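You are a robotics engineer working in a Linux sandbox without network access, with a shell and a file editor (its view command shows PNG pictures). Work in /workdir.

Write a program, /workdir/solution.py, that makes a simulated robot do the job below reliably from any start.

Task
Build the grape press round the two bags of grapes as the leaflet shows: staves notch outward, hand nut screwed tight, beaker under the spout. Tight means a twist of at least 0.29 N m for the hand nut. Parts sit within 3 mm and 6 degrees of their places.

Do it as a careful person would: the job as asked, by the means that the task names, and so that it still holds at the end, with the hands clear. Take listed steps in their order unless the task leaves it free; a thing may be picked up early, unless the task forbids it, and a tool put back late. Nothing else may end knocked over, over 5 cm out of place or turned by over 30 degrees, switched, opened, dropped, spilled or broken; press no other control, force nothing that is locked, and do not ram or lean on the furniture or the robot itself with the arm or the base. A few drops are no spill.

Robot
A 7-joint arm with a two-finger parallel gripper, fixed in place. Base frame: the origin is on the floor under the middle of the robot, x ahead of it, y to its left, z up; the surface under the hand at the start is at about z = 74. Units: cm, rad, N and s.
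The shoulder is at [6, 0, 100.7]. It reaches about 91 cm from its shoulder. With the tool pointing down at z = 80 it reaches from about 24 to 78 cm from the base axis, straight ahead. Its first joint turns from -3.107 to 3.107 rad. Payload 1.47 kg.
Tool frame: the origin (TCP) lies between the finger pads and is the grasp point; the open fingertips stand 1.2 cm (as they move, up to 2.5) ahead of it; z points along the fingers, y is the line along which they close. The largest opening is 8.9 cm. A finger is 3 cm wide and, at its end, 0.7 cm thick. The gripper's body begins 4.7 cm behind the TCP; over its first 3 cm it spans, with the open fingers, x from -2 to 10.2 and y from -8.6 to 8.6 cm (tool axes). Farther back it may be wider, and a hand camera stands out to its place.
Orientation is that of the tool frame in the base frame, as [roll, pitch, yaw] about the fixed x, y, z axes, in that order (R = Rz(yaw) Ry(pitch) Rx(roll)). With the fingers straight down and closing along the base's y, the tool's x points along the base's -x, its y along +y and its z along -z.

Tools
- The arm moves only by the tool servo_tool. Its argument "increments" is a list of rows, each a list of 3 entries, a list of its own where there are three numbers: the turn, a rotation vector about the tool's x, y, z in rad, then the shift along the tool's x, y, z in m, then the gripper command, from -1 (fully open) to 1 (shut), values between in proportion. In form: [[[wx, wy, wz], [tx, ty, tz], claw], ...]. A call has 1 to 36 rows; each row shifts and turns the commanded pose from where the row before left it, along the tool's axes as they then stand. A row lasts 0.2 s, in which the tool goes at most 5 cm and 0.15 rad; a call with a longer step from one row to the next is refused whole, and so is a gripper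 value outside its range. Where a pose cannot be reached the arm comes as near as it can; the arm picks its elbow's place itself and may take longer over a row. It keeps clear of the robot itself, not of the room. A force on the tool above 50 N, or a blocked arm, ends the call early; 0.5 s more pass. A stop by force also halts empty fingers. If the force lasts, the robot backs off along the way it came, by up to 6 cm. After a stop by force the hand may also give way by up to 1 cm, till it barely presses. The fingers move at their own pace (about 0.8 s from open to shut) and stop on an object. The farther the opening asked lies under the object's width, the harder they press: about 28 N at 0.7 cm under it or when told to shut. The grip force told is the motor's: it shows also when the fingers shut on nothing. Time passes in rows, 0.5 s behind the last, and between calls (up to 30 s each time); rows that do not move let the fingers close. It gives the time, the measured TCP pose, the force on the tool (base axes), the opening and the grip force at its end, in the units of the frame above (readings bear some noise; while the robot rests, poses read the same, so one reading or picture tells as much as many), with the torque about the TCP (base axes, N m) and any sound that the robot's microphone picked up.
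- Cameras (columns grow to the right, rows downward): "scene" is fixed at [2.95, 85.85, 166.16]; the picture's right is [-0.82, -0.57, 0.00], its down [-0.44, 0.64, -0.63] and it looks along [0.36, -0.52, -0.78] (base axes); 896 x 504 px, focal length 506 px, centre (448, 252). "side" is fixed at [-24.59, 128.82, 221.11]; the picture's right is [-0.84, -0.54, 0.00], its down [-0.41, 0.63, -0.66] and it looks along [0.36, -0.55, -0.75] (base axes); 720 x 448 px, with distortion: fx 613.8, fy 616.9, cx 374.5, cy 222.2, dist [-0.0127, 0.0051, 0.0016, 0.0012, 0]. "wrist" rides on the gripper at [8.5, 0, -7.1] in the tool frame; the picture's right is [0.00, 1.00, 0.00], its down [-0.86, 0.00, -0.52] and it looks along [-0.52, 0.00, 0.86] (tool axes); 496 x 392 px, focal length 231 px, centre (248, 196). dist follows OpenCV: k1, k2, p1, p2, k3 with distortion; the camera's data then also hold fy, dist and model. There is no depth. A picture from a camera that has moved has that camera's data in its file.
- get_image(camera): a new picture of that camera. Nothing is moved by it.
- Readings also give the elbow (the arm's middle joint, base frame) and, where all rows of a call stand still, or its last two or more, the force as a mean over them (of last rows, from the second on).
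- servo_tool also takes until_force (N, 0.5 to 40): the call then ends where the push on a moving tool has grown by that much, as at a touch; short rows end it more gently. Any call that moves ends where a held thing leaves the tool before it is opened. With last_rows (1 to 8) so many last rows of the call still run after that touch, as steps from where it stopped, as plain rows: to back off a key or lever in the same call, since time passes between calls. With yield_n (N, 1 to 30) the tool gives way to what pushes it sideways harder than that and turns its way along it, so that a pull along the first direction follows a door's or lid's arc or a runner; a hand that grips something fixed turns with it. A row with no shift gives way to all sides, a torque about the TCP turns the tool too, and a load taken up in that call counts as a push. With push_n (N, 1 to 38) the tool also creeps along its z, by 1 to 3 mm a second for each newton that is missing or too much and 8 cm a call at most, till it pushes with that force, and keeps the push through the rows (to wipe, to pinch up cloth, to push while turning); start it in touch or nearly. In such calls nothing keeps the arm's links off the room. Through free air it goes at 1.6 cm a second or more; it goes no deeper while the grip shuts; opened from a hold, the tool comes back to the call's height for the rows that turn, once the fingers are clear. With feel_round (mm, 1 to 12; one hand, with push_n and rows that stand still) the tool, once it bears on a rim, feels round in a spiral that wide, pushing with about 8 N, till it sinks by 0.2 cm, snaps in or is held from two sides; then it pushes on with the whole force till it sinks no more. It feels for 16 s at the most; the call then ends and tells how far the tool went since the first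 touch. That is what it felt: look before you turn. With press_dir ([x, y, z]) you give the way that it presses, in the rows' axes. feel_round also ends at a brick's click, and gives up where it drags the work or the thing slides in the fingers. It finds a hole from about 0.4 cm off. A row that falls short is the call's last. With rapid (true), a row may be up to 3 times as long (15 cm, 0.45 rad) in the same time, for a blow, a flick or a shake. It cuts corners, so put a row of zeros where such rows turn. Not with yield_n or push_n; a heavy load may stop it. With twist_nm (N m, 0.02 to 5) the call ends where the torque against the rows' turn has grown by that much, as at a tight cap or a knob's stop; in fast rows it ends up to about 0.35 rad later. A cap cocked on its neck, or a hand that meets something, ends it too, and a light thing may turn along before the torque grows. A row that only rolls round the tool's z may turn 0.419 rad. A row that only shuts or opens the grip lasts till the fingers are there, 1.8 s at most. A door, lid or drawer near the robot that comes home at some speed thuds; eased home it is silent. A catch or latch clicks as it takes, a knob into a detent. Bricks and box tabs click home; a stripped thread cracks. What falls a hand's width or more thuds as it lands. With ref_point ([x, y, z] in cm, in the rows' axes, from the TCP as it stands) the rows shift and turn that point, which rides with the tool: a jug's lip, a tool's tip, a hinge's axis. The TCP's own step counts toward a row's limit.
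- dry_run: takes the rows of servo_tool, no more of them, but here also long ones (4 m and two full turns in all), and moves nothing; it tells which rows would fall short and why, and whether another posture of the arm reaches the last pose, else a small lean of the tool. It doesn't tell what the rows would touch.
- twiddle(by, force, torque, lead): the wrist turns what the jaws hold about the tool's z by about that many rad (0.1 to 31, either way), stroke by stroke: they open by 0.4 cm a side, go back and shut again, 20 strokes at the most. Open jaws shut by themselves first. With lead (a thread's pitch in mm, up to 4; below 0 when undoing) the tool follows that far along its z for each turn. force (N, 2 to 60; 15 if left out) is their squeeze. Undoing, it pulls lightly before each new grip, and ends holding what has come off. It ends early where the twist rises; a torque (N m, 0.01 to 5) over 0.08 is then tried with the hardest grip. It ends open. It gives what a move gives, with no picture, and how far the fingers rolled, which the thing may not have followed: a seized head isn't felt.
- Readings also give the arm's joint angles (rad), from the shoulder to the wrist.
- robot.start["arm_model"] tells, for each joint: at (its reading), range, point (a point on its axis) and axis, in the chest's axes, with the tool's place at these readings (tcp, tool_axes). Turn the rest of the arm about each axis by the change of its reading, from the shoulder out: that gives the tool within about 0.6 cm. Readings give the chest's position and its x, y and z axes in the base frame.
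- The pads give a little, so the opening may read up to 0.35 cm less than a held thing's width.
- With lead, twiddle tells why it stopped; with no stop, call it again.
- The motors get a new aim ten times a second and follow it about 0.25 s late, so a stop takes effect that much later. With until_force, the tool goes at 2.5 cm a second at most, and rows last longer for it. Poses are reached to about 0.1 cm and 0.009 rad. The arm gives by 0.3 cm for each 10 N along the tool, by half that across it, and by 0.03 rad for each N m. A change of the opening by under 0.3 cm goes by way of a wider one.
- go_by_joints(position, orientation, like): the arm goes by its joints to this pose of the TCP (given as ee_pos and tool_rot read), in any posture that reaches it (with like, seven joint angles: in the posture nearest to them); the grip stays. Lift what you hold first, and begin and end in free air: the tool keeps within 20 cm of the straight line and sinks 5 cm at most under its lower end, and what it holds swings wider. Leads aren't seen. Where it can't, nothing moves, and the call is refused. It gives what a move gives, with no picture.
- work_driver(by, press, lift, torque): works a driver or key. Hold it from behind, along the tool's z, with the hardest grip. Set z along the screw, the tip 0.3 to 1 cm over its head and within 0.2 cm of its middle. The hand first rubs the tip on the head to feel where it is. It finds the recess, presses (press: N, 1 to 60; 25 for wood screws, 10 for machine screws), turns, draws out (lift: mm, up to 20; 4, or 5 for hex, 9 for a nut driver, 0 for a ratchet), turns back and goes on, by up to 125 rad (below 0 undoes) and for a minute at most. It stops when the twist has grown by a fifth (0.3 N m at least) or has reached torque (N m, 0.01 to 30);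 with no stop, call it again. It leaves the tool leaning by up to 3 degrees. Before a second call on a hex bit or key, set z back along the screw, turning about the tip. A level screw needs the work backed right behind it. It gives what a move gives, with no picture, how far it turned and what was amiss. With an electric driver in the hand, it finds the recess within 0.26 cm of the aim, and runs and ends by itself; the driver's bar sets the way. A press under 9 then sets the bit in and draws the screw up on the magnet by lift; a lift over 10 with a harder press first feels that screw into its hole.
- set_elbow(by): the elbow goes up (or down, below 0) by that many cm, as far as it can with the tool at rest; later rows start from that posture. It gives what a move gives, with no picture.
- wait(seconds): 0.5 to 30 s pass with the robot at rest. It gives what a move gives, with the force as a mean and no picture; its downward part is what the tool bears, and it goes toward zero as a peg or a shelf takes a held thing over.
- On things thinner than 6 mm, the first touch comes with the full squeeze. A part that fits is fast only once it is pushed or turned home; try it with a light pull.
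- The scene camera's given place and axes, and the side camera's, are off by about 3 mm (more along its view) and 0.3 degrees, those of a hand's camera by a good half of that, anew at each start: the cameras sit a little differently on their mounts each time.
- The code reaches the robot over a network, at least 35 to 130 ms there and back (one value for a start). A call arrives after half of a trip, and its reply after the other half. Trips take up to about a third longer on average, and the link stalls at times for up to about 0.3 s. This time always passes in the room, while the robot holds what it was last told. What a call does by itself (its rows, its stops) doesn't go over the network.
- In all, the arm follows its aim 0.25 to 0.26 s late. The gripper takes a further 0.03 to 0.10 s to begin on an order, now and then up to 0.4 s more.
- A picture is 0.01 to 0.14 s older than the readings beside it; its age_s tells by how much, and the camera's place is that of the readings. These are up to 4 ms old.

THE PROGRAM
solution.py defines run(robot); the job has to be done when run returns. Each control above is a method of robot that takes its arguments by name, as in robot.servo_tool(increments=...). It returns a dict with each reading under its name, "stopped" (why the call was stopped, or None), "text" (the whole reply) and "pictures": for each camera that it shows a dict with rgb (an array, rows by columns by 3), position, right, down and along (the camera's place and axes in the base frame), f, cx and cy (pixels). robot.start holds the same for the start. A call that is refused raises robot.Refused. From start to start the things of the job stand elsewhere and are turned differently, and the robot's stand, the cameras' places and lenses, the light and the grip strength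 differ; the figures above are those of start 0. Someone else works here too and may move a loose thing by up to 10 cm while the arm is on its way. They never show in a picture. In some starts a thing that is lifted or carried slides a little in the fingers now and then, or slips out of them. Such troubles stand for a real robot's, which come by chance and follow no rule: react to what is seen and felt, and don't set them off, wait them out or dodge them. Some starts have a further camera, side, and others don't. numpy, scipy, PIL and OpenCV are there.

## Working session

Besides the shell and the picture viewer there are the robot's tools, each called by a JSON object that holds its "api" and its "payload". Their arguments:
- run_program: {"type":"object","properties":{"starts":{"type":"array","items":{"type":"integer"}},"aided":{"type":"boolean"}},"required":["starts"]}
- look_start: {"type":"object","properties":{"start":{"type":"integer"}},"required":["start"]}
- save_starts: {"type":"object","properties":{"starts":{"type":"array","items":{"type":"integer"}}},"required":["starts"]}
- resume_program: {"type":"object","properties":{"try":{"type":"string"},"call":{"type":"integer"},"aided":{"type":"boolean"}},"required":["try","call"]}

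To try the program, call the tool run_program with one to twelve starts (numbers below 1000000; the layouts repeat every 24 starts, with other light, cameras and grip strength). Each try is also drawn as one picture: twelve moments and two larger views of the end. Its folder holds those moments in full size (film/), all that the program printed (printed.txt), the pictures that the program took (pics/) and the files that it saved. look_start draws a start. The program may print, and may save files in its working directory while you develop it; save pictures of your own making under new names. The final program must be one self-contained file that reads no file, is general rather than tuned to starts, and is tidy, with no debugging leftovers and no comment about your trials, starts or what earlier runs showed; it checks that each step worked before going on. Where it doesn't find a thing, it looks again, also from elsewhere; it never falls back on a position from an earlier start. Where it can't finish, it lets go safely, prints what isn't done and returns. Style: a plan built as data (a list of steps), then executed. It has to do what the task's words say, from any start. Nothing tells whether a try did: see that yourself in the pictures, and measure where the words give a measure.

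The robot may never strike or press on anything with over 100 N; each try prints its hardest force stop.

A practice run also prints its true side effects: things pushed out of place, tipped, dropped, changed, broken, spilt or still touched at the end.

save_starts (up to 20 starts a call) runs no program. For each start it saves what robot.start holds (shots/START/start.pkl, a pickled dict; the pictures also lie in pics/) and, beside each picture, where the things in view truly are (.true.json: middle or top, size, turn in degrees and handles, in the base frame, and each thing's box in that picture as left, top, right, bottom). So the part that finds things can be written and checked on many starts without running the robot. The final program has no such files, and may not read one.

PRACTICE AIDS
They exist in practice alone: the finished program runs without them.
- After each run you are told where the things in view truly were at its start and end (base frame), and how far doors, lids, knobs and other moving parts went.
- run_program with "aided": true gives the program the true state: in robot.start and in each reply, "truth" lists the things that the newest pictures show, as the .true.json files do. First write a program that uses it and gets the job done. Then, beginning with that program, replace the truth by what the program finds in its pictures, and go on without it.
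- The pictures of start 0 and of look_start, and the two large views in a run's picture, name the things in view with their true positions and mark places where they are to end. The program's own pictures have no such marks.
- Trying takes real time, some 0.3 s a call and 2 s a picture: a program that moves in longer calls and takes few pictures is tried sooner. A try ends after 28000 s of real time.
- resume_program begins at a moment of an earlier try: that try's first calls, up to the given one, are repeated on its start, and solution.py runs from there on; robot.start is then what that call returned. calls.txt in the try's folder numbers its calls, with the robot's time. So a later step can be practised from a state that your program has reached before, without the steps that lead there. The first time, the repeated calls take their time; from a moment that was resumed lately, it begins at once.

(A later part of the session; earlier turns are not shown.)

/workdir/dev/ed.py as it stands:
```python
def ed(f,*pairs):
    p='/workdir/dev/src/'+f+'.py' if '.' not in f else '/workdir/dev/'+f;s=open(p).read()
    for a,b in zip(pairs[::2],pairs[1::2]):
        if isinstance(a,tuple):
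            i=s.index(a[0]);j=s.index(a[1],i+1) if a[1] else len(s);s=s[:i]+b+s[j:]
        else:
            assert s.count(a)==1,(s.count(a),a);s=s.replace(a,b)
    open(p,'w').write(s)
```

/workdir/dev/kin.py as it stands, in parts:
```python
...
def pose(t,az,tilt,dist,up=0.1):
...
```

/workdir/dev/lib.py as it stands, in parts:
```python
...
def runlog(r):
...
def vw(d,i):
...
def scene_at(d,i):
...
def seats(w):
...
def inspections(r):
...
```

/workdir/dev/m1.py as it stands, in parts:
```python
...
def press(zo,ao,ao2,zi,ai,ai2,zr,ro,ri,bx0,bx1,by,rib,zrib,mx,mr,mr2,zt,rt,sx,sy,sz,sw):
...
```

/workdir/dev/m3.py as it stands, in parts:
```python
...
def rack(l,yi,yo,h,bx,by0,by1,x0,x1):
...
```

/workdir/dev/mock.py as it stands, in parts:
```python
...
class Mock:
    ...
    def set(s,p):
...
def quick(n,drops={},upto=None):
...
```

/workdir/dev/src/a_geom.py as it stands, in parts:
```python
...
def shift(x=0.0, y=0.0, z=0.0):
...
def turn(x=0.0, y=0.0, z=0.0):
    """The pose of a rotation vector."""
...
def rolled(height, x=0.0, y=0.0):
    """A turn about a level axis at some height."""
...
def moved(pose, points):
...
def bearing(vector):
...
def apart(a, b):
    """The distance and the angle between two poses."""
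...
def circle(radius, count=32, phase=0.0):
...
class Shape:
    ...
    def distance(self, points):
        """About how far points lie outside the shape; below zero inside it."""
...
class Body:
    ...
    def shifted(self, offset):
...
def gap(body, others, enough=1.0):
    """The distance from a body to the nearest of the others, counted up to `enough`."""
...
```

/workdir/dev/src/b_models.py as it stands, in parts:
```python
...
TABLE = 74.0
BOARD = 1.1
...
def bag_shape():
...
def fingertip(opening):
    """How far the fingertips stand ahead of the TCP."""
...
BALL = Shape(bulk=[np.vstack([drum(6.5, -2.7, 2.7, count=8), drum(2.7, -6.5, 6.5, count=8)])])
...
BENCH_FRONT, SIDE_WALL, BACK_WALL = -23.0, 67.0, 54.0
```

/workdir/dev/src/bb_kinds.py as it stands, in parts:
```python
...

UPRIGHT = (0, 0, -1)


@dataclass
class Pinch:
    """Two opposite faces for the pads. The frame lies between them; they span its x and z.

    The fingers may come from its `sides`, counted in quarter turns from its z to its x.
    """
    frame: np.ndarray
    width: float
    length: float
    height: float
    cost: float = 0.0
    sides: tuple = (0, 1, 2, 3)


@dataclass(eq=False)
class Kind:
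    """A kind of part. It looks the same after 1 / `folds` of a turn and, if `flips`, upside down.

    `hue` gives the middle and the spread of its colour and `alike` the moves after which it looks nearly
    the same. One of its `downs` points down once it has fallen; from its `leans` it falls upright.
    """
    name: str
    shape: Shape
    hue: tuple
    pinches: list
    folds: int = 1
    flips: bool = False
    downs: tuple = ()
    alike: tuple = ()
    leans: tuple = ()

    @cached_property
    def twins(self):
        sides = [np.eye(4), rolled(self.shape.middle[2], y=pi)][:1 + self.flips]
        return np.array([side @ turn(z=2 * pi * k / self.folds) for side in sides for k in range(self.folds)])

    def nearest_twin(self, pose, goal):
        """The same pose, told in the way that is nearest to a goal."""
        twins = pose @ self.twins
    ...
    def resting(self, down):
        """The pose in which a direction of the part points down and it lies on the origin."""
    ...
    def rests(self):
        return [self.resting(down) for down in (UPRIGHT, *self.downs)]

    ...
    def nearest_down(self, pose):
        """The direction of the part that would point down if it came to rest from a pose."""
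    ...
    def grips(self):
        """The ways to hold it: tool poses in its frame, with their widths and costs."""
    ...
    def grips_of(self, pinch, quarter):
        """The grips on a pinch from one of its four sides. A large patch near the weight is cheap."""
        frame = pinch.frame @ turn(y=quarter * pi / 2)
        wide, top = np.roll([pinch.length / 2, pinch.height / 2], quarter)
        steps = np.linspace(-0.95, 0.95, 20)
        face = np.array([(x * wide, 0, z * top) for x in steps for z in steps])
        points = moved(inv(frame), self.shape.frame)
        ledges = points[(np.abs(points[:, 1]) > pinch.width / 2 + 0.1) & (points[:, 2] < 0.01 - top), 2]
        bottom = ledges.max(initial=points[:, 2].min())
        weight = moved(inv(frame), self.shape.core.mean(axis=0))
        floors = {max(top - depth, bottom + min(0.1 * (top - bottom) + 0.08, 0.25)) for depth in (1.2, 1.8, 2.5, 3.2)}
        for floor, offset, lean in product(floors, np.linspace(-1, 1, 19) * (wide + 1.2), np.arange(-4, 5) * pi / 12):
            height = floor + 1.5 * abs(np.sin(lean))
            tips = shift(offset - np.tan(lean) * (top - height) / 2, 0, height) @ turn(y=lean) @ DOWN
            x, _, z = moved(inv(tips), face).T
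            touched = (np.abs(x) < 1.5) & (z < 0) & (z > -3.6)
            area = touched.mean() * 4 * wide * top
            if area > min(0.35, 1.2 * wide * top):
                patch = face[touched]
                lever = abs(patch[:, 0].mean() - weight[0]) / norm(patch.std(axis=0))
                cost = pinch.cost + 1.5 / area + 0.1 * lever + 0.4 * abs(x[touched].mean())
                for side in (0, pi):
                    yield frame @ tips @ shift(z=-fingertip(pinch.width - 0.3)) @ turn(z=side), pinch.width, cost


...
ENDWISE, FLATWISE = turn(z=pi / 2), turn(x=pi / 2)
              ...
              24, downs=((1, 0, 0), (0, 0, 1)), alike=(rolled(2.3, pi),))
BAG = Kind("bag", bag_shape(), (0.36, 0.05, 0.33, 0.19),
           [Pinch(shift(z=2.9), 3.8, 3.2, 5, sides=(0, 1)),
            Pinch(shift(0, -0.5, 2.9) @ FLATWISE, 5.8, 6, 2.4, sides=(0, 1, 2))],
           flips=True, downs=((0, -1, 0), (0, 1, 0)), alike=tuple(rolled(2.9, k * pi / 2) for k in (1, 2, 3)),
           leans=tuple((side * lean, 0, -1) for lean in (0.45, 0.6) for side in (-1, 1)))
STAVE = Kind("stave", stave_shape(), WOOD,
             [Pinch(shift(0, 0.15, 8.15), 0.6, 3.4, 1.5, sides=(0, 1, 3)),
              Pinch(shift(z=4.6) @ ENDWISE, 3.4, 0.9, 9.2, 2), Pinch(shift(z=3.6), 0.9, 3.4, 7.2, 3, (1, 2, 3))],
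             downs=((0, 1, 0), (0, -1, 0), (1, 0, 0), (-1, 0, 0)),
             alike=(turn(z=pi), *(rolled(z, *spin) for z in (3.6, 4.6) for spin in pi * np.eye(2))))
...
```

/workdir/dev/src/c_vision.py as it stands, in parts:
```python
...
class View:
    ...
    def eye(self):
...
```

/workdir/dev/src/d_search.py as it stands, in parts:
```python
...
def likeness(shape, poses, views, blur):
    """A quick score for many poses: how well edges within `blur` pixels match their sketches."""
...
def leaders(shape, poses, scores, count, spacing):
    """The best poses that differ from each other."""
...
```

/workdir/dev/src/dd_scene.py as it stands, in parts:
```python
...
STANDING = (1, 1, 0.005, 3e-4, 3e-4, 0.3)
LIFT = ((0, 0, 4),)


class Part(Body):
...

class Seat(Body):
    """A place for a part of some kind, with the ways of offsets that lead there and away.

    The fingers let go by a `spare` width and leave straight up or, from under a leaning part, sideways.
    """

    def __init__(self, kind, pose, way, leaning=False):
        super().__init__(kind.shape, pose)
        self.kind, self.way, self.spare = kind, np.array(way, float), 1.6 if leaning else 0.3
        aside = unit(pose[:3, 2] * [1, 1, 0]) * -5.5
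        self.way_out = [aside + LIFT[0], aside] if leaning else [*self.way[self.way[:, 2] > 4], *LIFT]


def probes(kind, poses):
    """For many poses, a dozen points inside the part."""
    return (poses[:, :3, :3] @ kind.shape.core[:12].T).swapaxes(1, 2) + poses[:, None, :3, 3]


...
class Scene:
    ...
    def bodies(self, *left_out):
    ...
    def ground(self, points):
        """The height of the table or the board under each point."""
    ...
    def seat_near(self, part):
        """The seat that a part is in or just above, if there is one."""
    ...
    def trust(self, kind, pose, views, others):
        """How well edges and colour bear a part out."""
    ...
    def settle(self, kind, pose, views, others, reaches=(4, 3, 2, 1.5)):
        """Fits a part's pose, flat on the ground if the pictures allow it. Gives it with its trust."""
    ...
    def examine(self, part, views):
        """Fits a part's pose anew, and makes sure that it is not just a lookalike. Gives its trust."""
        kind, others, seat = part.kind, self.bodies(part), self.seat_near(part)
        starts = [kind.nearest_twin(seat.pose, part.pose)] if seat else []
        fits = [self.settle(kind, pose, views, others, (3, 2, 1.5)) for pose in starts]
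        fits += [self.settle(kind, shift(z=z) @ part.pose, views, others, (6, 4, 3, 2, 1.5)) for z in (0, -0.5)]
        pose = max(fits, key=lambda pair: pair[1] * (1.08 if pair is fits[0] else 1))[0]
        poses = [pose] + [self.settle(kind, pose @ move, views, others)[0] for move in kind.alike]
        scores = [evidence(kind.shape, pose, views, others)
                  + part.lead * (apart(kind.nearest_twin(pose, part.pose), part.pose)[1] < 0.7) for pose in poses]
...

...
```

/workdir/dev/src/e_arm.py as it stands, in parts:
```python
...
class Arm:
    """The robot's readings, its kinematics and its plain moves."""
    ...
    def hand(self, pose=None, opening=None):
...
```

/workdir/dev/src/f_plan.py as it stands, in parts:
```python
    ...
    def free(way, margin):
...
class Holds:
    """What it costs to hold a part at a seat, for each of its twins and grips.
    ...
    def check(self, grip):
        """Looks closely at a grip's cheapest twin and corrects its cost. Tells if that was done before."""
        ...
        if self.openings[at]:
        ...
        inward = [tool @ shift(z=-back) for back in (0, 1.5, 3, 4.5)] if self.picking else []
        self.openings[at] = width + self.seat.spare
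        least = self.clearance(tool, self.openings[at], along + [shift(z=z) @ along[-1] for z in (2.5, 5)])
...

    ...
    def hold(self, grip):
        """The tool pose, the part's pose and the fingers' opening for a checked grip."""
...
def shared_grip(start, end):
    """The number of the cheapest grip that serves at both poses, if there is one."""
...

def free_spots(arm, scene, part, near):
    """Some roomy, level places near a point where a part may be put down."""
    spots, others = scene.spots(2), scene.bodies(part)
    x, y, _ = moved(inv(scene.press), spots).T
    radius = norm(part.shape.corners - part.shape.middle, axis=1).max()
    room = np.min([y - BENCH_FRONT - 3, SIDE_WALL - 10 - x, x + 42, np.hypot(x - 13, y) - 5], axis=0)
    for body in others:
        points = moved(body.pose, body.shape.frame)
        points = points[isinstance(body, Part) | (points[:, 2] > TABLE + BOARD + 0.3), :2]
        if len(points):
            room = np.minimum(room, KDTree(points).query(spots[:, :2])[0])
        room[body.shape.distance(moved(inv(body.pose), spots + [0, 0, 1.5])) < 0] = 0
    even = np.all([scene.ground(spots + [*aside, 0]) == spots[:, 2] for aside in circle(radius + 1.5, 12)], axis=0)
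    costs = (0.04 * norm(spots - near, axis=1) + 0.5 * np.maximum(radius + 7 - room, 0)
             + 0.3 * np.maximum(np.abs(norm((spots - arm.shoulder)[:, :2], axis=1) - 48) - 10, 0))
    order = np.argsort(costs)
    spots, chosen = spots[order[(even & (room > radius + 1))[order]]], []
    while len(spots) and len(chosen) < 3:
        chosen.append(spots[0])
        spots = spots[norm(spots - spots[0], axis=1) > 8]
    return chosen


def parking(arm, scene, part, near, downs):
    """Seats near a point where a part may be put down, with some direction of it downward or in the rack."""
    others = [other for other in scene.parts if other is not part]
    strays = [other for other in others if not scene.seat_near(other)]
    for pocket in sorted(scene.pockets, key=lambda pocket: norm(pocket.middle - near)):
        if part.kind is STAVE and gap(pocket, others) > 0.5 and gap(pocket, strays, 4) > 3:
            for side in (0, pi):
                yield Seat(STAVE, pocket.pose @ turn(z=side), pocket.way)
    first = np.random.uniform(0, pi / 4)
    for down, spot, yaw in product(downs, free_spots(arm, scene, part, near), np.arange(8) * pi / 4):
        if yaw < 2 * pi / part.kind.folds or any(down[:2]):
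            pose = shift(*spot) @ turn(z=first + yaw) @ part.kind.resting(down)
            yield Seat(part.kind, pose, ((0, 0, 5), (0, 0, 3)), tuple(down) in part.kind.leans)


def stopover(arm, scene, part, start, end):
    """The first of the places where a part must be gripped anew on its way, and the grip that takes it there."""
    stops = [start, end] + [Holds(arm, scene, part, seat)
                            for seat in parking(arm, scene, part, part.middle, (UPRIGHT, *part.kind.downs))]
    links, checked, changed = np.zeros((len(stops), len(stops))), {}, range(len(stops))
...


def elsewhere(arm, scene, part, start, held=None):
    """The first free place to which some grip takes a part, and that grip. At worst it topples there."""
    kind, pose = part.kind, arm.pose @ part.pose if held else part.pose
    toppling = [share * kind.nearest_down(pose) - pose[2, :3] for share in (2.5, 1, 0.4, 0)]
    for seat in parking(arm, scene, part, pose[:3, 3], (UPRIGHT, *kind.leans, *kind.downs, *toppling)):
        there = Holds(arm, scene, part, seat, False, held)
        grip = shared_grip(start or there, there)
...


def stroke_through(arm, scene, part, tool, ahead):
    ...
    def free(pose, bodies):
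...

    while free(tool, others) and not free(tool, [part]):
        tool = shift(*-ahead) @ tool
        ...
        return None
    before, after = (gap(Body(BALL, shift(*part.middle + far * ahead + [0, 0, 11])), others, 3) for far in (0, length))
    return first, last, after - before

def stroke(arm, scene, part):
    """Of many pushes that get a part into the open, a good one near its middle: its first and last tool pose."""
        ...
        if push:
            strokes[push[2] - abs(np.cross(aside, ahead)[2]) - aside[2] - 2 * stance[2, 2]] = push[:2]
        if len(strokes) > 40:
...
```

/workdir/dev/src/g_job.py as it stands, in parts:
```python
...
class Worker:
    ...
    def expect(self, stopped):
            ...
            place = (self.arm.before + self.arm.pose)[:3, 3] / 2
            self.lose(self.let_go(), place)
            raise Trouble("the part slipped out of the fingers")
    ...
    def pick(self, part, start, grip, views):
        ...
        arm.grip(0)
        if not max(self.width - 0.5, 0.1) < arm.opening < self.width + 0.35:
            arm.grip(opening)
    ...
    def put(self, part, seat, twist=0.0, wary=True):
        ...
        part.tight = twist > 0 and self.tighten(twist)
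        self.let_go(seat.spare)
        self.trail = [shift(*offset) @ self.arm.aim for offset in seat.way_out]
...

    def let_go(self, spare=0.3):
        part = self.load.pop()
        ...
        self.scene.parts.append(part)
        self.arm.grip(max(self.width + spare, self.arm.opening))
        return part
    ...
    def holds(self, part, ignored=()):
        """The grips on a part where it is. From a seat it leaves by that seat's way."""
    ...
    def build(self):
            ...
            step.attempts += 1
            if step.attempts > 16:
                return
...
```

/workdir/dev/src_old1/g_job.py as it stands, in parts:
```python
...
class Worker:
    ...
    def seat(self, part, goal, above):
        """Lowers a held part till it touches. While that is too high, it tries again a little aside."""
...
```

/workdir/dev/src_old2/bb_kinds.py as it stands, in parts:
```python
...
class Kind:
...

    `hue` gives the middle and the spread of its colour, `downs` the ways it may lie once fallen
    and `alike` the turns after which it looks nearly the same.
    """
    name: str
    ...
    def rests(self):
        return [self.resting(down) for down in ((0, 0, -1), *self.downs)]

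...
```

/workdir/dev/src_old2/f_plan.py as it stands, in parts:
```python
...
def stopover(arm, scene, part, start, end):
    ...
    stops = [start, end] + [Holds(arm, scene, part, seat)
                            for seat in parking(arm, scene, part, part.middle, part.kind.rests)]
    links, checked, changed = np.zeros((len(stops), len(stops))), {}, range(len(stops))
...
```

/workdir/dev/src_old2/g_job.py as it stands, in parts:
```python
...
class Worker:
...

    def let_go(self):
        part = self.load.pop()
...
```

View /workdir/v/a.png

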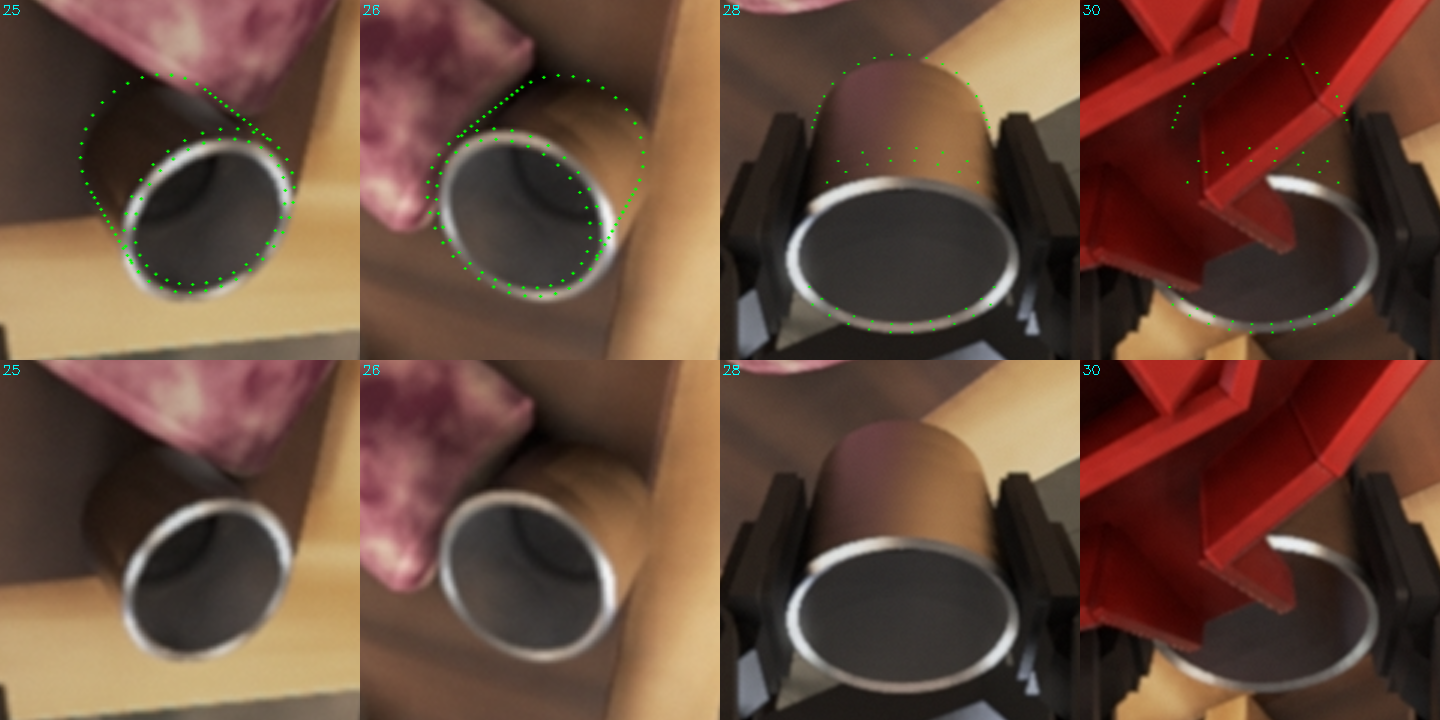

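```bash
cd /workdir/dev; export OMP_NUM_THREADS=1 OPENBLAS_NUM_THREADS=1
cat > t19.py <<'E'
from lib import *
np.set_printoptions(precision=2,suppress=True)
n=0;T=np.zeros(3)
for r in sys.argv[1:]:
    last=None
    for d,i,sc,tp,P in inspections(r):
        K=tp.kind
        if last is not None and norm(last-P)<.1: continue
        last=P;V=[vw(d,i-1),vw(d,i)];o=sc.bodies(tp);t0=sc.trust(K,P,V,o)
        if t0<.15: continue
        n+=1;t=time.time()
        A=max([sc.settle(K,shift(*a)@P,V,o,(2,2,1.5)) for a in circle(.3,4)],key=lambda x:x[1]);T[0]+=time.time()-t;t=time.time()
        ps=np.array([shift(*a)@P for a in product(np.linspace(-.6,.6,9),repeat=3)]);ps=leaders(K.shape,ps,likeness(K.shape,ps,V,2),3,.4)
        B=max([sc.settle(K,p,V,o,(3,2,1.5)) for p in ps],key=lambda x:x[1]);T[1]+=time.time()-t
        if max(A[1],B[1])>1.1*t0: print(r[1:3],r[-2:],i,K.name,'%.2f'%t0,*['| %.2f %.2f %.2f'%(x[1],*apart(K.nearest_twin(x[0],P),P)) for x in (A,B)],flush=True)
print(n,T/n)
E
(timeout 570 python t19.py 020_start41 020_start45 018_start26 018_start29 018_start33 018_start42 > /tmp/a.txt 2>&1 & timeout 570 python t19.py 019_start31 019_start35 019_start37 016_start36 020_start33 > /tmp/b.txt 2>&1; wait); cat /tmp/a.txt; echo; cat /tmp/b.txt
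```

```text
20 41 26 beaker 0.42 | 0.69 0.37 0.00 | 0.69 0.37 0.00
20 41 88 bag 0.36 | 0.38 0.24 0.12 | 0.42 0.59 0.04
20 41 91 bag 0.37 | 0.39 0.18 0.13 | 0.44 0.60 0.04
20 41 93 bag 0.38 | 0.37 0.15 0.10 | 0.43 0.64 0.05
20 41 104 bag 0.40 | 0.40 0.17 0.11 | 0.45 0.63 0.05
20 41 107 bag 0.37 | 0.39 0.15 0.12 | 0.44 0.60 0.04
18 29 40 bag 0.68 | 0.62 0.26 0.02 | 0.83 0.47 0.04
18 29 45 bag 0.73 | 0.62 0.16 0.02 | 0.86 0.39 0.04
18 29 84 stave 0.41 | 0.48 0.09 0.02 | 0.63 0.62 0.02
18 42 193 hand nut 0.58 | 0.56 0.07 0.05 | 0.64 0.23 0.05
147 [0.17 0.19 0.  ]

19 31 53 stave 0.58 | 0.38 0.22 0.10 | 0.65 0.05 0.01
19 35 44 bag 0.18 | 0.18 0.18 0.04 | 0.25 0.74 0.03
19 35 81 bag 0.53 | 0.49 0.19 0.07 | 0.77 1.09 0.09
19 35 84 bag 0.54 | 0.54 0.07 0.02 | 0.72 1.05 0.07
19 35 87 bag 0.52 | 0.45 0.21 0.04 | 0.75 0.83 0.12
19 35 94 bag 0.30 | 0.41 0.15 0.06 | 0.60 0.38 0.11
19 35 245 stave 0.24 | 0.24 0.24 0.03 | 0.28 0.39 0.03
19 35 424 washer 0.76 | 0.89 0.00 0.00 | 0.82 0.00 0.00
19 35 434 washer 0.77 | 0.86 0.01 0.05 | 0.77 0.01 0.00
19 37 44 bag 0.16 | 0.17 0.03 0.01 | 0.19 0.74 0.02
19 37 140 bag 0.72 | 0.73 0.18 0.04 | 0.84 0.15 0.12
19 37 146 bag 0.72 | 0.76 0.19 0.05 | 0.81 0.43 0.12
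16 36 37 stave 0.60 | 0.65 0.09 0.01 | 0.67 0.12 0.01
169 [0.18 0.18 0.  ]
```

```bash
cd /workdir/dev; export OMP_NUM_THREADS=1 OPENBLAS_NUM_THREADS=1
python - <<'E'
from ed import ed
ed('dd_scene',('        starts = [kind.nearest_twin(seat','        pose = max(fits'),'''        rough = self.settle(kind, part.pose, views, others, (6, 4, 3, 2, 1.5))[0]
        nudged = np.vstack([NUDGES @ rough, NUDGES @ part.pose])
        starts = [kind.nearest_twin(seat.pose, part.pose)] if seat else []
        starts += [rough, *leaders(kind.shape, nudged, likeness(kind.shape, nudged, views, 2), 4, 0.4)]
        fits = [self.settle(kind, pose, views, others, (3, 2, 1.5)) for pose in starts]
''','LIFT = ((0, 0, 4),)\n','LIFT = ((0, 0, 4),)\nNUDGES = np.array([shift(*nudge) for nudge in product(np.linspace(-1, 1, 13), repeat=3)])\n')
E
python t8.py 45 45 | head -1
python - <<'E'
from mock import *
np.set_printoptions(precision=2,suppress=True)
d=runlog('020_start45');m,w=quick(45)
class R: start={**m.start,**d['start']}
w.arm=Arm(R);print('shoulder',w.arm.shoulder,m.arm.shoulder)
I=[i for _,i,sc,tp,P in inspections('020_start45') if tp.kind is BAG]
for i in I[:5]:
    sc=w.scene=scene_at(d,i);seats(w);k,P=d['log'][i]['fits'][-1];p=min(sc.parts,key=lambda q:norm(q.pose-P));p.pose=P;B=inv(sc.press)
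    a=w.holds(p);b=Holds(w.arm,sc,p,w.plan[1].seat,False)
    print(i,moved(B,p.middle),'shoulder',moved(B,w.arm.shoulder),'spots',moved(B,free_spots(w.arm,sc,p,p.middle))[:,:2].tolist())
    for yaw in range(0,360,30):
        p.pose=shift(*P[:3,3])@turn(z=np.radians(yaw)+bearing(sc.press[:,0]));a=w.holds(p);print(yaw,shared_grip(a,a) is not None,shared_grip(a,b) is not None,end='; ')
    print()
E
```

```text
{'beaker': 4812, 'bag': 5950, 'stave': 9608, 'hoop': 7662, 'half plate': 11362, 'block': 5364, 'disc': 2494, 'washer': 1794, 'hand nut': 11140, 'plate': 11362} 2.7812185287475586
shoulder [  5.99   0.   100.72] [  6.02   0.   100.71]
20 [31.54 18.21  2.91] shoulder [ 17.68 -60.54  26.72] spots [[29.999998299045224, 19.999998918638127], [45.99999771869925, 17.999998549690048], [35.999997912328645, 25.99999867278764]]
0 False False; 30 True False; 60 True False; 90 True False; 120 True False; 150 False False; 180 False False; 210 True True; 240 True True; 270 True True; 300 True True; 330 False False; 
28 [36.03 17.05  2.74] shoulder [ 17.68 -60.54  26.72] spots [[29.999998299045224, 19.999998918638127], [45.99999771869925, 17.999998549690048], [35.999997912328645, 25.99999867278764]]
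0 False False; 30 True False; 60 True False; 90 True False; 120 True False; 150 False False; 180 False False; 210 True True; 240 True True; 270 True True; 300 True True; 330 False False; 
38 [35.9  17.66  2.73] shoulder [ 17.68 -60.54  26.72] spots [[29.999998299045224, 19.999998918638127], [45.99999771869925, 17.999998549690048], [35.999997912328645, 25.99999867278764]]
0 False False; 30 True False; 60 True False; 90 True False; 120 True False; 150 False False; 180 False False; 210 True True; 240 True True; 270 True True; 300 True True; 330 False False; 
44 [29.91 20.13  2.76] shoulder [ 17.68 -60.54  26.72] spots [[29.999998299045224, 19.999998918638127], [45.99999771869925, 17.999998549690048], [35.999997912328645, 25.99999867278764]]
0 False False; 30 True False; 60 True False; 90 True False; 120 True False; 150 False False; 180 False False; 210 True False; 240 True True; 270 True True; 300 True True; 330 False False; 
50 [30.09 19.95  2.91] shoulder [ 17.68 -60.54  26.72] spots [[29.999998299045224, 19.999998918638127], [45.99999771869925, 17.999998549690048], [35.999997912328645, 25.99999867278764]]
0 False False; 30 True False; 60 True False; 90 True False; 120 True False; 150 False False; 180 False False; 210 True False; 240 True True; 270 True True; 300 True True; 330 False False; Traceback (most recent call last):
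  File "/workdir/dev/t8.py", line 27, in <module>
    print(txt,round(time.time()-t0),flush=True)
    ~~~~~^^^^^^^^^^^^^^^^^^^^^^^^^^^^^^^^^^^^^^
BrokenPipeError: [Errno 32] Broken pipe
Exception ignored on flushing sys.stdout:
BrokenPipeError: [Errno 32] Broken pipe
```

```bash
cd /workdir/dev; export OMP_NUM_THREADS=1 OPENBLAS_NUM_THREADS=1
python - <<'E'
from ed import ed
ed('bb_kinds',
'''    `hue` gives the middle and the spread of its colour and `alike` the moves after which it looks nearly
    the same. One of its `downs` points down once it has fallen; from its `leans` it falls upright.
''','''    `hue` gives the middle and the spread of its colour, `downs` the ways it may lie once fallen
    and `alike` the moves after which it looks nearly the same.
''','    leans: tuple = ()\n','',
'''    The fingers may come from its `sides`, counted in quarter turns from its z to its x.
''','''    The fingers may come from its `sides`, counted in quarter turns from its z to its x, to some `depths`.
''',
'''    sides: tuple = (0, 1, 2, 3)
''','''    sides: tuple = (0, 1, 2, 3)
    depths: tuple = (1.2, 1.8, 2.5, 3.2)
''','for depth in (1.2, 1.8, 2.5, 3.2)}','for depth in pinch.depths}',
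('BAG = Kind','STAVE = Kind'),'''BAG = Kind("bag", bag_shape(), (0.36, 0.05, 0.33, 0.19),
           [Pinch(shift(z=2.9), 3.8, 3.2, 5, sides=(0, 1)),
            Pinch(shift(0, -0.3, 2.9) @ FLATWISE, 5.8, 5, 2.8, sides=(0, 1, 2)),
            Pinch(shift(0, -1.2, 2.9) @ ENDWISE, 8.6, 1.2, 3, 1, (1,), (1.2,)),
            Pinch(shift(0, -2.575, 2.9) @ turn(z=1.17) @ shift(1.18, 0.335), 8.35, 2.4, 3, 1, (3,), (3.6,))],
           flips=True, downs=((0, -1, 0), (0, 1, 0)), alike=tuple(rolled(2.9, k * pi / 2) for k in (1, 2, 3)))
''')
ed('dd_scene',('class Seat(Body)','def probes'),'''class Seat(Body):
    """A place for a part of some kind, with the way of offsets that leads there and the empty hand's way out."""

    def __init__(self, kind, pose, way):
        super().__init__(kind.shape, pose)
        self.kind, self.way = kind, np.array(way, float)
        self.way_out = [*self.way[self.way[:, 2] > 4], *LIFT]


''')
ed('f_plan','width + self.seat.spare','width + 0.3',
('def free_spots','def stopover'),'''def free_spots(arm, scene, part, near):
    """The roomiest level places within easy reach where a part may be put down near a point."""
    spots, others = scene.spots(2), scene.bodies(part)
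    x, y, _ = moved(inv(scene.press), spots).T
    radius = max(part.shape.high - part.shape.middle)
    room = np.min([y - BENCH_FRONT - 4, SIDE_WALL - 10 - x, x + 42, np.hypot(x - 13, y) - 6], axis=0)
    for body in others:
        points = moved(body.pose, body.shape.frame)
        points = points[isinstance(body, Part) | (points[:, 2] > TABLE + BOARD + 0.3), :2]
        if len(points):
            room = np.minimum(room, KDTree(points).query(spots[:, :2])[0])
        room[body.shape.distance(moved(inv(body.pose), spots + [0, 0, 1.5])) < 0] = 0
        room[norm(spots - body.middle, axis=1) < 6] = 0
    even = np.all([scene.ground(spots + [*aside, 0]) == spots[:, 2] for aside in circle(3.5, 12)], axis=0)
    costs = (0.04 * norm(spots - near, axis=1) + 0.5 * np.maximum(radius + 7 - room, 0)
             + 0.3 * np.maximum(np.abs(norm((spots - arm.shoulder)[:, :2], axis=1) - 48) - 10, 0))
    order = np.argsort(costs)
    spots, chosen = spots[order[(even & (room > 0.8 * radius))[order]]], []
    while len(spots) and len(chosen) < 4:
        chosen.append(spots[0])
        spots = spots[norm(spots - spots[0], axis=1) > 8]
    return chosen


def parking(arm, scene, part, near, rests):
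    """Seats near a point where a part may be put down. Staves may go into the rack."""
    others = [other for other in scene.parts if other is not part]
    strays = [other for other in others if not scene.seat_near(other)]
    for pocket in sorted(scene.pockets, key=lambda pocket: norm(pocket.middle - near)):
        if part.kind is STAVE and gap(pocket, others) > 0.5 and gap(pocket, strays, 4) > 3:
            for side in (0, pi):
                yield Seat(STAVE, pocket.pose @ turn(z=side), pocket.way)
    first = np.random.uniform(0, pi / 4)
    for rest, spot, yaw in product(rests, free_spots(arm, scene, part, near), np.arange(8) * pi / 4):
        if yaw < 2 * pi / part.kind.folds or abs(rest[2, 2]) < 0.999:
            seat = Seat(part.kind, shift(*spot) @ turn(z=first + yaw) @ rest, ((0, 0, 5), (0, 0, 3)))
            if (np.ptp(scene.ground(moved(seat.pose, seat.shape.corners))) == 0
                    and gap(seat.shifted((0, 0, 1)), scene.bodies(part)) > 0.9):
                yield seat


''',
'part.middle, (UPRIGHT, *part.kind.downs))]','part.middle, part.kind.rests)]',
'''    toppling = [share * kind.nearest_down(pose) - pose[2, :3] for share in (2.5, 1, 0.4, 0)]
    for seat in parking(arm, scene, part, pose[:3, 3], (UPRIGHT, *kind.leans, *kind.downs, *toppling)):
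''','''    toppling = [kind.resting(share * kind.nearest_down(pose) - pose[2, :3]) for share in (2.5, 1, 0.4, 0)]
    for seat in parking(arm, scene, part, pose[:3, 3], kind.rests + toppling):
''',
('    before, after = (gap','def stroke(arm'),'''    return first, last, openness(part.middle + length * ahead) - openness(part.middle)


''',
'''    while free(tool, others) and not''','''    def openness(place):
        too_far = max(0, norm((place - arm.shoulder)[:2]) - 64)
        return gap(Body(BALL, shift(*place + [0, 0, 11])), others, 3) - too_far

    while free(tool, others) and not''',
'- abs(np.cross(aside, ahead)[2])','- 0.5 * abs(np.cross(aside, ahead)[2])')
ed('bb_kinds','(UPRIGHT, *self.downs)','((0, 0, -1), *self.downs)','UPRIGHT = (0, 0, -1)\n\n\n','')
ed('g_job','self.let_go(seat.spare)','self.let_go()','def let_go(self, spare=0.3)','def let_go(self)','self.width + spare','self.width + 0.3','step.attempts > 16','step.attempts > 22')
E
cat > t17.py <<'E'
from mock import *
np.set_printoptions(precision=2,suppress=True)
for n in (33,41):
    m,w=quick(n,upto='bag 1');sc=w.scene
    bag=[p for p in sc.parts if p.kind is BAG and abs(p.pose[2,2])<.5][0];print(n)
    P0=bag.pose
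    for k in range(7):
        if k: 
            sp=free_spots(w.arm,sc,bag,P0[:3,3])[k%3];bag.pose=shift(*sp)@turn(z=k*.8)@BAG.rests[1+k%2]
        t=time.time();st=w.holds(bag);end=Holds(w.arm,sc,bag,w.plan[1].seat,False)
        a=shared_grip(st,st);g=shared_grip(st,end);c=(end,g) if g is not None else a is not None and (stopover(w.arm,sc,bag,st,end) or elsewhere(w.arm,sc,bag,st))
        if c:
            T=c[0].hold(c[1])[0];print(k,'down',-bag.pose[2,:3],c[0] is end,-c[0].seat.pose[2,:3],'w',st.widths[c[1]],'tool z in bag',BAG.grips[0][c[1]][:3,2],'tip',moved(BAG.grips[0][c[1]],[0,0,fingertip(st.widths[c[1]]-.3)]),'tool z',T[:3,2],'cost %.1f'%st.grip_cost[c[1]],'%.1f'%(time.time()-t),flush=True)
        else: print(k,a,c)
E
timeout 500 python t17.py
```

```text
33
0 down [-0.15  0.88  0.45] False [-0. -0. -1.] w 8.35 tool z in bag [0.34 0.8  0.5 ] tip [0.8  0.16 1.02] tool z [-0.52 -0.69 -0.5 ] cost 3.3 21.0
1 down [-0.  1. -0.] False [-0.  1. -0.] w 5.8 tool z in bag [ 0.  1. -0.] tip [0.  1.5 2.9] tool z [-0.  0. -1.] cost 0.2 0.4
2 down [-0. -1. -0.] False [-0. -1. -0.] w 5.8 tool z in bag [-0. -1.  0.] tip [-0.   -1.66  2.9 ] tool z [-0.  0. -1.] cost 0.2 4.2
3 down [-0.  1. -0.] False [-0.  1. -0.] w 5.8 tool z in bag [-0.26  0.97 -0.  ] tip [-0.38  1.11  2.9 ] tool z [ 0.24  0.09 -0.97] cost 0.2 0.4
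4 down [-0. -1. -0.] True [ 0.  0. -1.] w 8.6 tool z in bag [-0.   -0.71  0.71] tip [ 0.   -0.63  2.62] tool z [-0.5   0.5  -0.71] cost 3.6 0.3
5 down [-0.  1. -0.] False [-0.  1. -0.] w 5.8 tool z in bag [ 0.  1. -0.] tip [1.64 0.1  2.9 ] tool z [-0.  0. -1.] cost 0.6 0.7
6 down [-0. -1. -0.] True [ 0.  0. -1.] w 8.6 tool z in bag [-0.   -0.71  0.71] tip [ 0.   -0.63  2.62] tool z [-0.5   0.5  -0.71] cost 3.6 0.3
41
0 down [-0.01 -0.95  0.32] False [-0. -0. -1.] w 8.6 tool z in bag [-0.   -0.97  0.26] tip [-0.   -1.31  2.39] tool z [ 0.74  0.62 -0.26] cost 2.1 6.0
1 down [-0.  1. -0.] False [-0.  1. -0.] w 5.8 tool z in bag [ 0.  1. -0.] tip [0.  1.5 2.9] tool z [-0.  0. -1.] cost 0.2 0.3
2 down [-0. -1. -0.] False [-0. -0. -1.] w 8.6 tool z in bag [-0.   -0.87 -0.5 ] tip [ 0.   -0.94  1.9 ] tool z [ 0.6   0.63 -0.5 ] cost 2.4 4.7
3 down [-0.  1. -0.] False [-0.  1. -0.] w 5.8 tool z in bag [ 0.  1. -0.] tip [0.  1.5 2.9] tool z [-0.  0. -1.] cost 0.2 0.3
4 down [-0. -1. -0.] False [-0. -0. -1.] w 8.6 tool z in bag [-0.   -0.87 -0.5 ] tip [ 0.   -0.94  1.9 ] tool z [ 0.54  0.68 -0.5 ] cost 2.4 3.4
5 down [-0.  1. -0.] False [-0.  1. -0.] w 5.8 tool z in bag [ 0.  1. -0.] tip [ 0.  -0.5  2.9] tool z [-0.  0. -1.] cost 0.4 0.6
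6 down [-0. -1. -0.] False [-0. -0. -1.] w 8.6 tool z in bag [-0.   -0.87  0.5 ] tip [ 0.   -0.94  3.6 ] tool z [-0.31 -0.81 -0.5 ] cost 2.4 4.1
```

```bash
cd /workdir/dev; export OMP_NUM_THREADS=1 OPENBLAS_NUM_THREADS=1
python - <<'E'
from mock import *
np.set_printoptions(precision=2,suppress=True)
m,w=quick(33,upto='bag 1');sc=w.scene;arm=w.arm
bag=[p for p in sc.parts if p.kind is BAG and abs(p.pose[2,2])<.5][0]
S=free_spots(arm,sc,bag,bag.middle);print(moved(inv(sc.press),S))
bag.pose=shift(*S[0])@turn(z=.8)@BAG.rests[2]
st=w.holds(bag);G,Wd,C=BAG.grips
for g in np.flatnonzero((Wd==8.35)&(C<1.9))[::2]:
    while np.isfinite(st.least[g]) and not st.check(g): pass
    print(G[g][:3,2],moved(G[g],[0,0,fingertip(8.05)]),'%.2f'%C[g],st.least[g].round(2),[round(float(gap(arm.hand(G[g],o),[Body(BAG.shape,np.eye(4))])),2) for o in (8.65,8.9)])
E
```

```text
[[12.  16.   0. ]
 [28.   2.   1.1]
 [50.   6.   0. ]
 [ 4.  14.  -0. ]]
[0.2  0.46 0.87] [ 0.58 -0.34  2.49] 1.87 inf [0.2, 0.29]
[0.2  0.46 0.87] [ 0.58 -0.34  2.79] 1.72 inf [0.2, 0.29]
[0.2  0.46 0.87] [ 0.58 -0.34  3.09] 1.61 inf [0.2, 0.29]
[0.28 0.65 0.71] [ 0.67 -0.12  2.37] 1.83 inf [0.2, 0.3]
[ 0.38  0.89 -0.26] [0.94 0.49 0.67] 1.90 inf [0.13, 0.25]
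[ 0.34  0.8  -0.5 ] [0.8  0.16 0.28] 1.82 inf [-0.11, -0.01]
[ 0.28  0.65 -0.71] [ 0.67 -0.12 -0.17] 1.79 inf [-0.54, -0.54]
[0.2  0.46 0.87] [ 0.58 -0.34  3.39] 1.51 inf [0.16, 0.21]
[0.28 0.65 0.71] [ 0.67 -0.12  2.67] 1.68 inf [0.2, 0.3]
[0.34 0.8  0.5 ] [0.8  0.16 2.22] 1.78 inf [0.2, 0.24]
[0.38 0.89 0.26] [0.94 0.49 1.83] 1.84 inf [0.2, 0.3]
[0.39 0.92 0.  ] [1.09 0.85 1.4 ] 1.81 inf [0.18, 0.29]
[ 0.38  0.89 -0.26] [0.94 0.49 0.97] 1.73 inf [0.13, 0.25]
[ 0.34  0.8  -0.5 ] [0.8  0.16 0.58] 1.68 inf [-0.02, 0.06]
[ 0.28  0.65 -0.71] [ 0.67 -0.12  0.13] 1.65 inf [-0.51, -0.46]
[ 0.2   0.46 -0.87] [ 0.58 -0.34 -0.59] 1.75 inf [-0.84, -0.85]
[0.2  0.46 0.87] [ 0.58 -0.34  3.69] 1.43 inf [0.16, 0.21]
[0.28 0.65 0.71] [ 0.67 -0.12  2.97] 1.57 inf [0.2, 0.3]
[0.34 0.8  0.5 ] [0.8  0.16 2.52] 1.64 inf [0.2, 0.23]
[0.38 0.89 0.26] [0.94 0.49 2.13] 1.69 inf [0.16, 0.27]
[0.39 0.92 0.  ] [1.09 0.85 1.7 ] 1.65 inf [0.18, 0.29]
[ 0.38  0.89 -0.26] [0.94 0.49 1.27] 1.59 inf [0.13, 0.25]
[ 0.34  0.8  -0.5 ] [0.8  0.16 0.88] 1.55 inf [-0.04, -0.04]
[ 0.28  0.65 -0.71] [ 0.67 -0.12  0.43] 1.53 inf [-0.56, -0.47]
[ 0.2   0.46 -0.87] [ 0.58 -0.34 -0.29] 1.60 inf [-0.83, -0.82]
[0.2  0.46 0.87] [ 0.58 -0.34  3.99] 1.36 inf [0.16, 0.21]
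[0.28 0.65 0.71] [ 0.67 -0.12  3.27] 1.47 inf [0.2, 0.3]
[0.34 0.8  0.5 ] [0.8  0.16 2.82] 1.53 inf [0.2, 0.23]
[0.38 0.89 0.26] [0.94 0.49 2.43] 1.56 inf [0.13, 0.25]
[0.39 0.92 0.  ] [1.09 0.85 2.  ] 1.52 inf [0.18, 0.29]
[ 0.38  0.89 -0.26] [0.94 0.49 1.57] 1.47 inf [0.13, 0.25]
[ 0.34  0.8  -0.5 ] [0.8  0.16 1.18] 1.44 inf [-0.08, 0.02]
[ 0.28  0.65 -0.71] [ 0.67 -0.12  0.73] 1.44 inf [-0.42, -0.34]
[ 0.2   0.46 -0.87] [ 0.58 -0.34  0.01] 1.49 inf [-0.73, -0.65]
[0.2  0.46 0.87] [ 0.58 -0.34  4.29] 1.30 inf [0.08, 0.18]
[0.28 0.65 0.71] [ 0.67 -0.12  3.57] 1.38 inf [0.2, 0.3]
[0.34 0.8  0.5 ] [0.8  0.16 3.12] 1.43 inf [0.2, 0.23]
[0.38 0.89 0.26] [0.94 0.49 2.73] 1.44 inf [0.13, 0.25]
[0.39 0.92 0.  ] [1.09 0.85 2.3 ] 1.41 inf [0.18, 0.29]
[ 0.38  0.89 -0.26] [0.94 0.49 1.87] 1.37 inf [0.13, 0.25]
[ 0.34  0.8  -0.5 ] [0.8  0.16 1.48] 1.35 inf [-0.12, -0.02]
[ 0.28  0.65 -0.71] [ 0.67 -0.12  1.03] 1.35 inf [-0.29, -0.2]
[ 0.2   0.46 -0.87] [ 0.58 -0.34  0.31] 1.39 inf [-0.57, -0.49]
[0.2  0.46 0.87] [ 0.58 -0.34  4.59] 1.25 inf [-0.08, 0.02]
[0.28 0.65 0.71] [ 0.67 -0.12  3.87] 1.30 inf [0.11, 0.21]
[0.34 0.8  0.5 ] [0.8  0.16 3.42] 1.33 inf [0.16, 0.23]
[0.38 0.89 0.26] [0.94 0.49 3.03] 1.34 inf [0.13, 0.25]
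[0.39 0.92 0.  ] [1.09 0.85 2.6 ] 1.30 inf [0.18, 0.29]
[ 0.38  0.89 -0.26] [0.94 0.49 2.17] 1.27 inf [0.13, 0.25]
[ 0.34  0.8  -0.5 ] [0.8  0.16 1.78] 1.26 inf [-0.03, 0.08]
[ 0.28  0.65 -0.71] [ 0.67 -0.12  1.33] 1.27 inf [-0.16, -0.06]
[ 0.2   0.46 -0.87] [ 0.58 -0.34  0.61] 1.32 inf [-0.41, -0.32]
[0.2  0.46 0.87] [ 0.58 -0.34  4.89] 1.25 inf [-0.25, -0.15]
[0.28 0.65 0.71] [ 0.67 -0.12  4.17] 1.23 inf [-0.03, 0.07]
[0.34 0.8  0.5 ] [0.8  0.16 3.72] 1.25 inf [0.07, 0.17]
[0.38 0.89 0.26] [0.94 0.49 3.33] 1.24 inf [0.13, 0.25]
[0.39 0.92 0.  ] [1.09 0.85 2.9 ] 1.21 inf [0.18, 0.29]
[ 0.38  0.89 -0.26] [0.94 0.49 2.47] 1.25 inf [0.13, 0.25]
[ 0.34  0.8  -0.5 ] [0.8  0.16 2.08] 1.25 inf [0.07, 0.17]
[ 0.28  0.65 -0.71] [ 0.67 -0.12  1.63] 1.23 inf [-0.03, 0.07]
[ 0.2   0.46 -0.87] [ 0.58 -0.34  0.91] 1.25 inf [-0.25, -0.15]
[0.2  0.46 0.87] [ 0.58 -0.34  5.19] 1.32 inf [-0.41, -0.32]
[0.28 0.65 0.71] [ 0.67 -0.12  4.47] 1.27 inf [-0.16, -0.06]
[0.34 0.8  0.5 ] [0.8  0.16 4.02] 1.26 inf [-0.03, 0.08]
[0.38 0.89 0.26] [0.94 0.49 3.63] 1.27 inf [0.13, 0.25]
[0.39 0.92 0.  ] [1.09 0.85 3.2 ] 1.31 inf [0.18, 0.29]
[ 0.38  0.89 -0.26] [0.94 0.49 2.77] 1.34 inf [0.13, 0.25]
[ 0.34  0.8  -0.5 ] [0.8  0.16 2.38] 1.33 inf [0.16, 0.23]
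[ 0.28  0.65 -0.71] [ 0.67 -0.12  1.93] 1.30 inf [0.11, 0.21]
[ 0.2   0.46 -0.87] [ 0.58 -0.34  1.21] 1.25 inf [-0.08, 0.02]
[0.2  0.46 0.87] [ 0.58 -0.34  5.49] 1.40 inf [-0.57, -0.49]
[0.28 0.65 0.71] [ 0.67 -0.12  4.77] 1.35 inf [-0.29, -0.2]
[0.34 0.8  0.5 ] [0.8  0.16 4.32] 1.35 inf [-0.12, -0.02]
[0.38 0.89 0.26] [0.94 0.49 3.93] 1.37 inf [0.13, 0.25]
[0.39 0.92 0.  ] [1.09 0.85 3.5 ] 1.41 inf [0.18, 0.29]
[ 0.38  0.89 -0.26] [0.94 0.49 3.07] 1.45 inf [0.13, 0.25]
[ 0.34  0.8  -0.5 ] [0.8  0.16 2.68] 1.43 inf [0.2, 0.23]
[ 0.28  0.65 -0.71] [ 0.67 -0.12  2.23] 1.38 inf [0.2, 0.3]
[ 0.2   0.46 -0.87] [ 0.58 -0.34  1.51] 1.30 inf [0.08, 0.18]
[0.2  0.46 0.87] [ 0.58 -0.34  5.79] 1.49 inf [-0.73, -0.65]
[0.28 0.65 0.71] [ 0.67 -0.12  5.07] 1.44 inf [-0.42, -0.34]
[0.34 0.8  0.5 ] [0.8  0.16 4.62] 1.45 inf [-0.08, 0.02]
[0.38 0.89 0.26] [0.94 0.49 4.23] 1.48 inf [0.13, 0.25]
[0.39 0.92 0.  ] [1.09 0.85 3.8 ] 1.53 inf [0.18, 0.29]
[ 0.38  0.89 -0.26] [0.94 0.49 3.37] 1.56 inf [0.13, 0.25]
[ 0.34  0.8  -0.5 ] [0.8  0.16 2.98] 1.53 inf [0.2, 0.23]
[ 0.28  0.65 -0.71] [ 0.67 -0.12  2.53] 1.47 inf [0.2, 0.3]
[ 0.2   0.46 -0.87] [ 0.58 -0.34  1.81] 1.36 inf [0.16, 0.21]
[0.2  0.46 0.87] [ 0.58 -0.34  6.09] 1.61 inf [-0.83, -0.82]
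[0.28 0.65 0.71] [ 0.67 -0.12  5.37] 1.54 inf [-0.56, -0.47]
[0.34 0.8  0.5 ] [0.8  0.16 4.92] 1.56 inf [-0.04, -0.04]
[0.38 0.89 0.26] [0.94 0.49 4.53] 1.60 inf [0.13, 0.25]
[0.39 0.92 0.  ] [1.09 0.85 4.1 ] 1.66 inf [0.18, 0.29]
[ 0.38  0.89 -0.26] [0.94 0.49 3.67] 1.69 inf [0.16, 0.27]
[ 0.34  0.8  -0.5 ] [0.8  0.16 3.28] 1.65 inf [0.2, 0.23]
[ 0.28  0.65 -0.71] [ 0.67 -0.12  2.83] 1.57 inf [0.2, 0.3]
[ 0.2   0.46 -0.87] [ 0.58 -0.34  2.11] 1.44 inf [0.16, 0.21]
[0.2  0.46 0.87] [ 0.58 -0.34  6.39] 1.75 inf [-0.84, -0.85]
[0.28 0.65 0.71] [ 0.67 -0.12  5.67] 1.65 inf [-0.51, -0.46]
[0.34 0.8  0.5 ] [0.8  0.16 5.22] 1.68 inf [-0.02, 0.06]
[0.38 0.89 0.26] [0.94 0.49 4.83] 1.73 inf [0.13, 0.25]
[0.39 0.92 0.  ] [1.09 0.85 4.4 ] 1.81 inf [0.18, 0.29]
[ 0.38  0.89 -0.26] [0.94 0.49 3.97] 1.85 inf [0.2, 0.3]
[ 0.34  0.8  -0.5 ] [0.8  0.16 3.58] 1.78 inf [0.2, 0.24]
[ 0.28  0.65 -0.71] [ 0.67 -0.12  3.13] 1.69 inf [0.2, 0.3]
[ 0.2   0.46 -0.87] [ 0.58 -0.34  2.41] 1.52 inf [0.16, 0.21]
[0.28 0.65 0.71] [ 0.67 -0.12  5.97] 1.80 inf [-0.54, -0.54]
[0.34 0.8  0.5 ] [0.8  0.16 5.52] 1.83 inf [-0.11, -0.01]
[ 0.28  0.65 -0.71] [ 0.67 -0.12  3.43] 1.83 inf [0.2, 0.3]
[ 0.2   0.46 -0.87] [ 0.58 -0.34  2.71] 1.61 inf [0.2, 0.29]
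[ 0.2   0.46 -0.87] [ 0.58 -0.34  3.01] 1.73 inf [0.2, 0.29]
[ 0.2   0.46 -0.87] [ 0.58 -0.34  3.31] 1.88 inf [0.2, 0.29]
```

```bash
cd /workdir/dev; export OMP_NUM_THREADS=1 OPENBLAS_NUM_THREADS=1
python - <<'E'
from mock import *
np.set_printoptions(precision=2,suppress=True)
m,w=quick(33,upto='bag 1');sc=w.scene;arm=w.arm
bag=[p for p in sc.parts if p.kind is BAG and abs(p.pose[2,2])<.5][0]
S=free_spots(arm,sc,bag,bag.middle);G,Wd,C=BAG.grips
sel=np.flatnonzero((Wd==8.35)&(C<1.6))
for s in S[:3]:
  for rest in (2,0):
    row=[]
    for yaw in np.arange(8)*pi/4:
        bag.pose=shift(*s)@turn(z=yaw)@BAG.rests[rest];st=w.holds(bag);n0=np.isfinite(st.least[sel]).sum()
        for g in sel:
            while np.isfinite(st.least[g]) and not st.check(g): pass
        ok=sel[np.isfinite(st.least[sel])];row.append((int(n0),len(ok),sorted(set(np.abs(G[ok][:,2,2]).round(1).tolist()))))
    print(rest,row)
E
```

```text
2 [(0, 0, []), (0, 0, []), (0, 0, []), (0, 0, []), (0, 0, []), (0, 0, []), (0, 0, []), (0, 0, [])]
0 [(41, 0, []), (12, 0, []), (12, 0, []), (50, 2, [0.9]), (58, 6, [0.9]), (58, 3, [0.9]), (58, 7, [0.7, 0.9]), (58, 0, [])]
2 [(0, 0, []), (0, 0, []), (0, 0, []), (0, 0, []), (0, 0, []), (0, 0, []), (0, 0, []), (0, 0, [])]
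0 [(56, 23, [0.3, 0.5, 0.7, 0.9]), (54, 17, [0.7, 0.9]), (58, 25, [0.5, 0.7, 0.9]), (58, 22, [0.5, 0.7, 0.9]), (58, 15, [0.5, 0.7, 0.9]), (58, 6, [0.9]), (58, 18, [0.5, 0.7, 0.9]), (58, 28, [0.3, 0.5, 0.7, 0.9])]
2 [(0, 0, []), (0, 0, []), (0, 0, []), (0, 0, []), (0, 0, []), (0, 0, []), (0, 0, []), (0, 0, [])]
0 [(33, 3, [0.9]), (33, 9, [0.9]), (50, 20, [0.5, 0.7, 0.9]), (58, 20, [0.5, 0.7, 0.9]), (58, 8, [0.7, 0.9]), (58, 12, [0.5, 0.7, 0.9]), (58, 13, [0.5, 0.7, 0.9]), (50, 0, [])]
```

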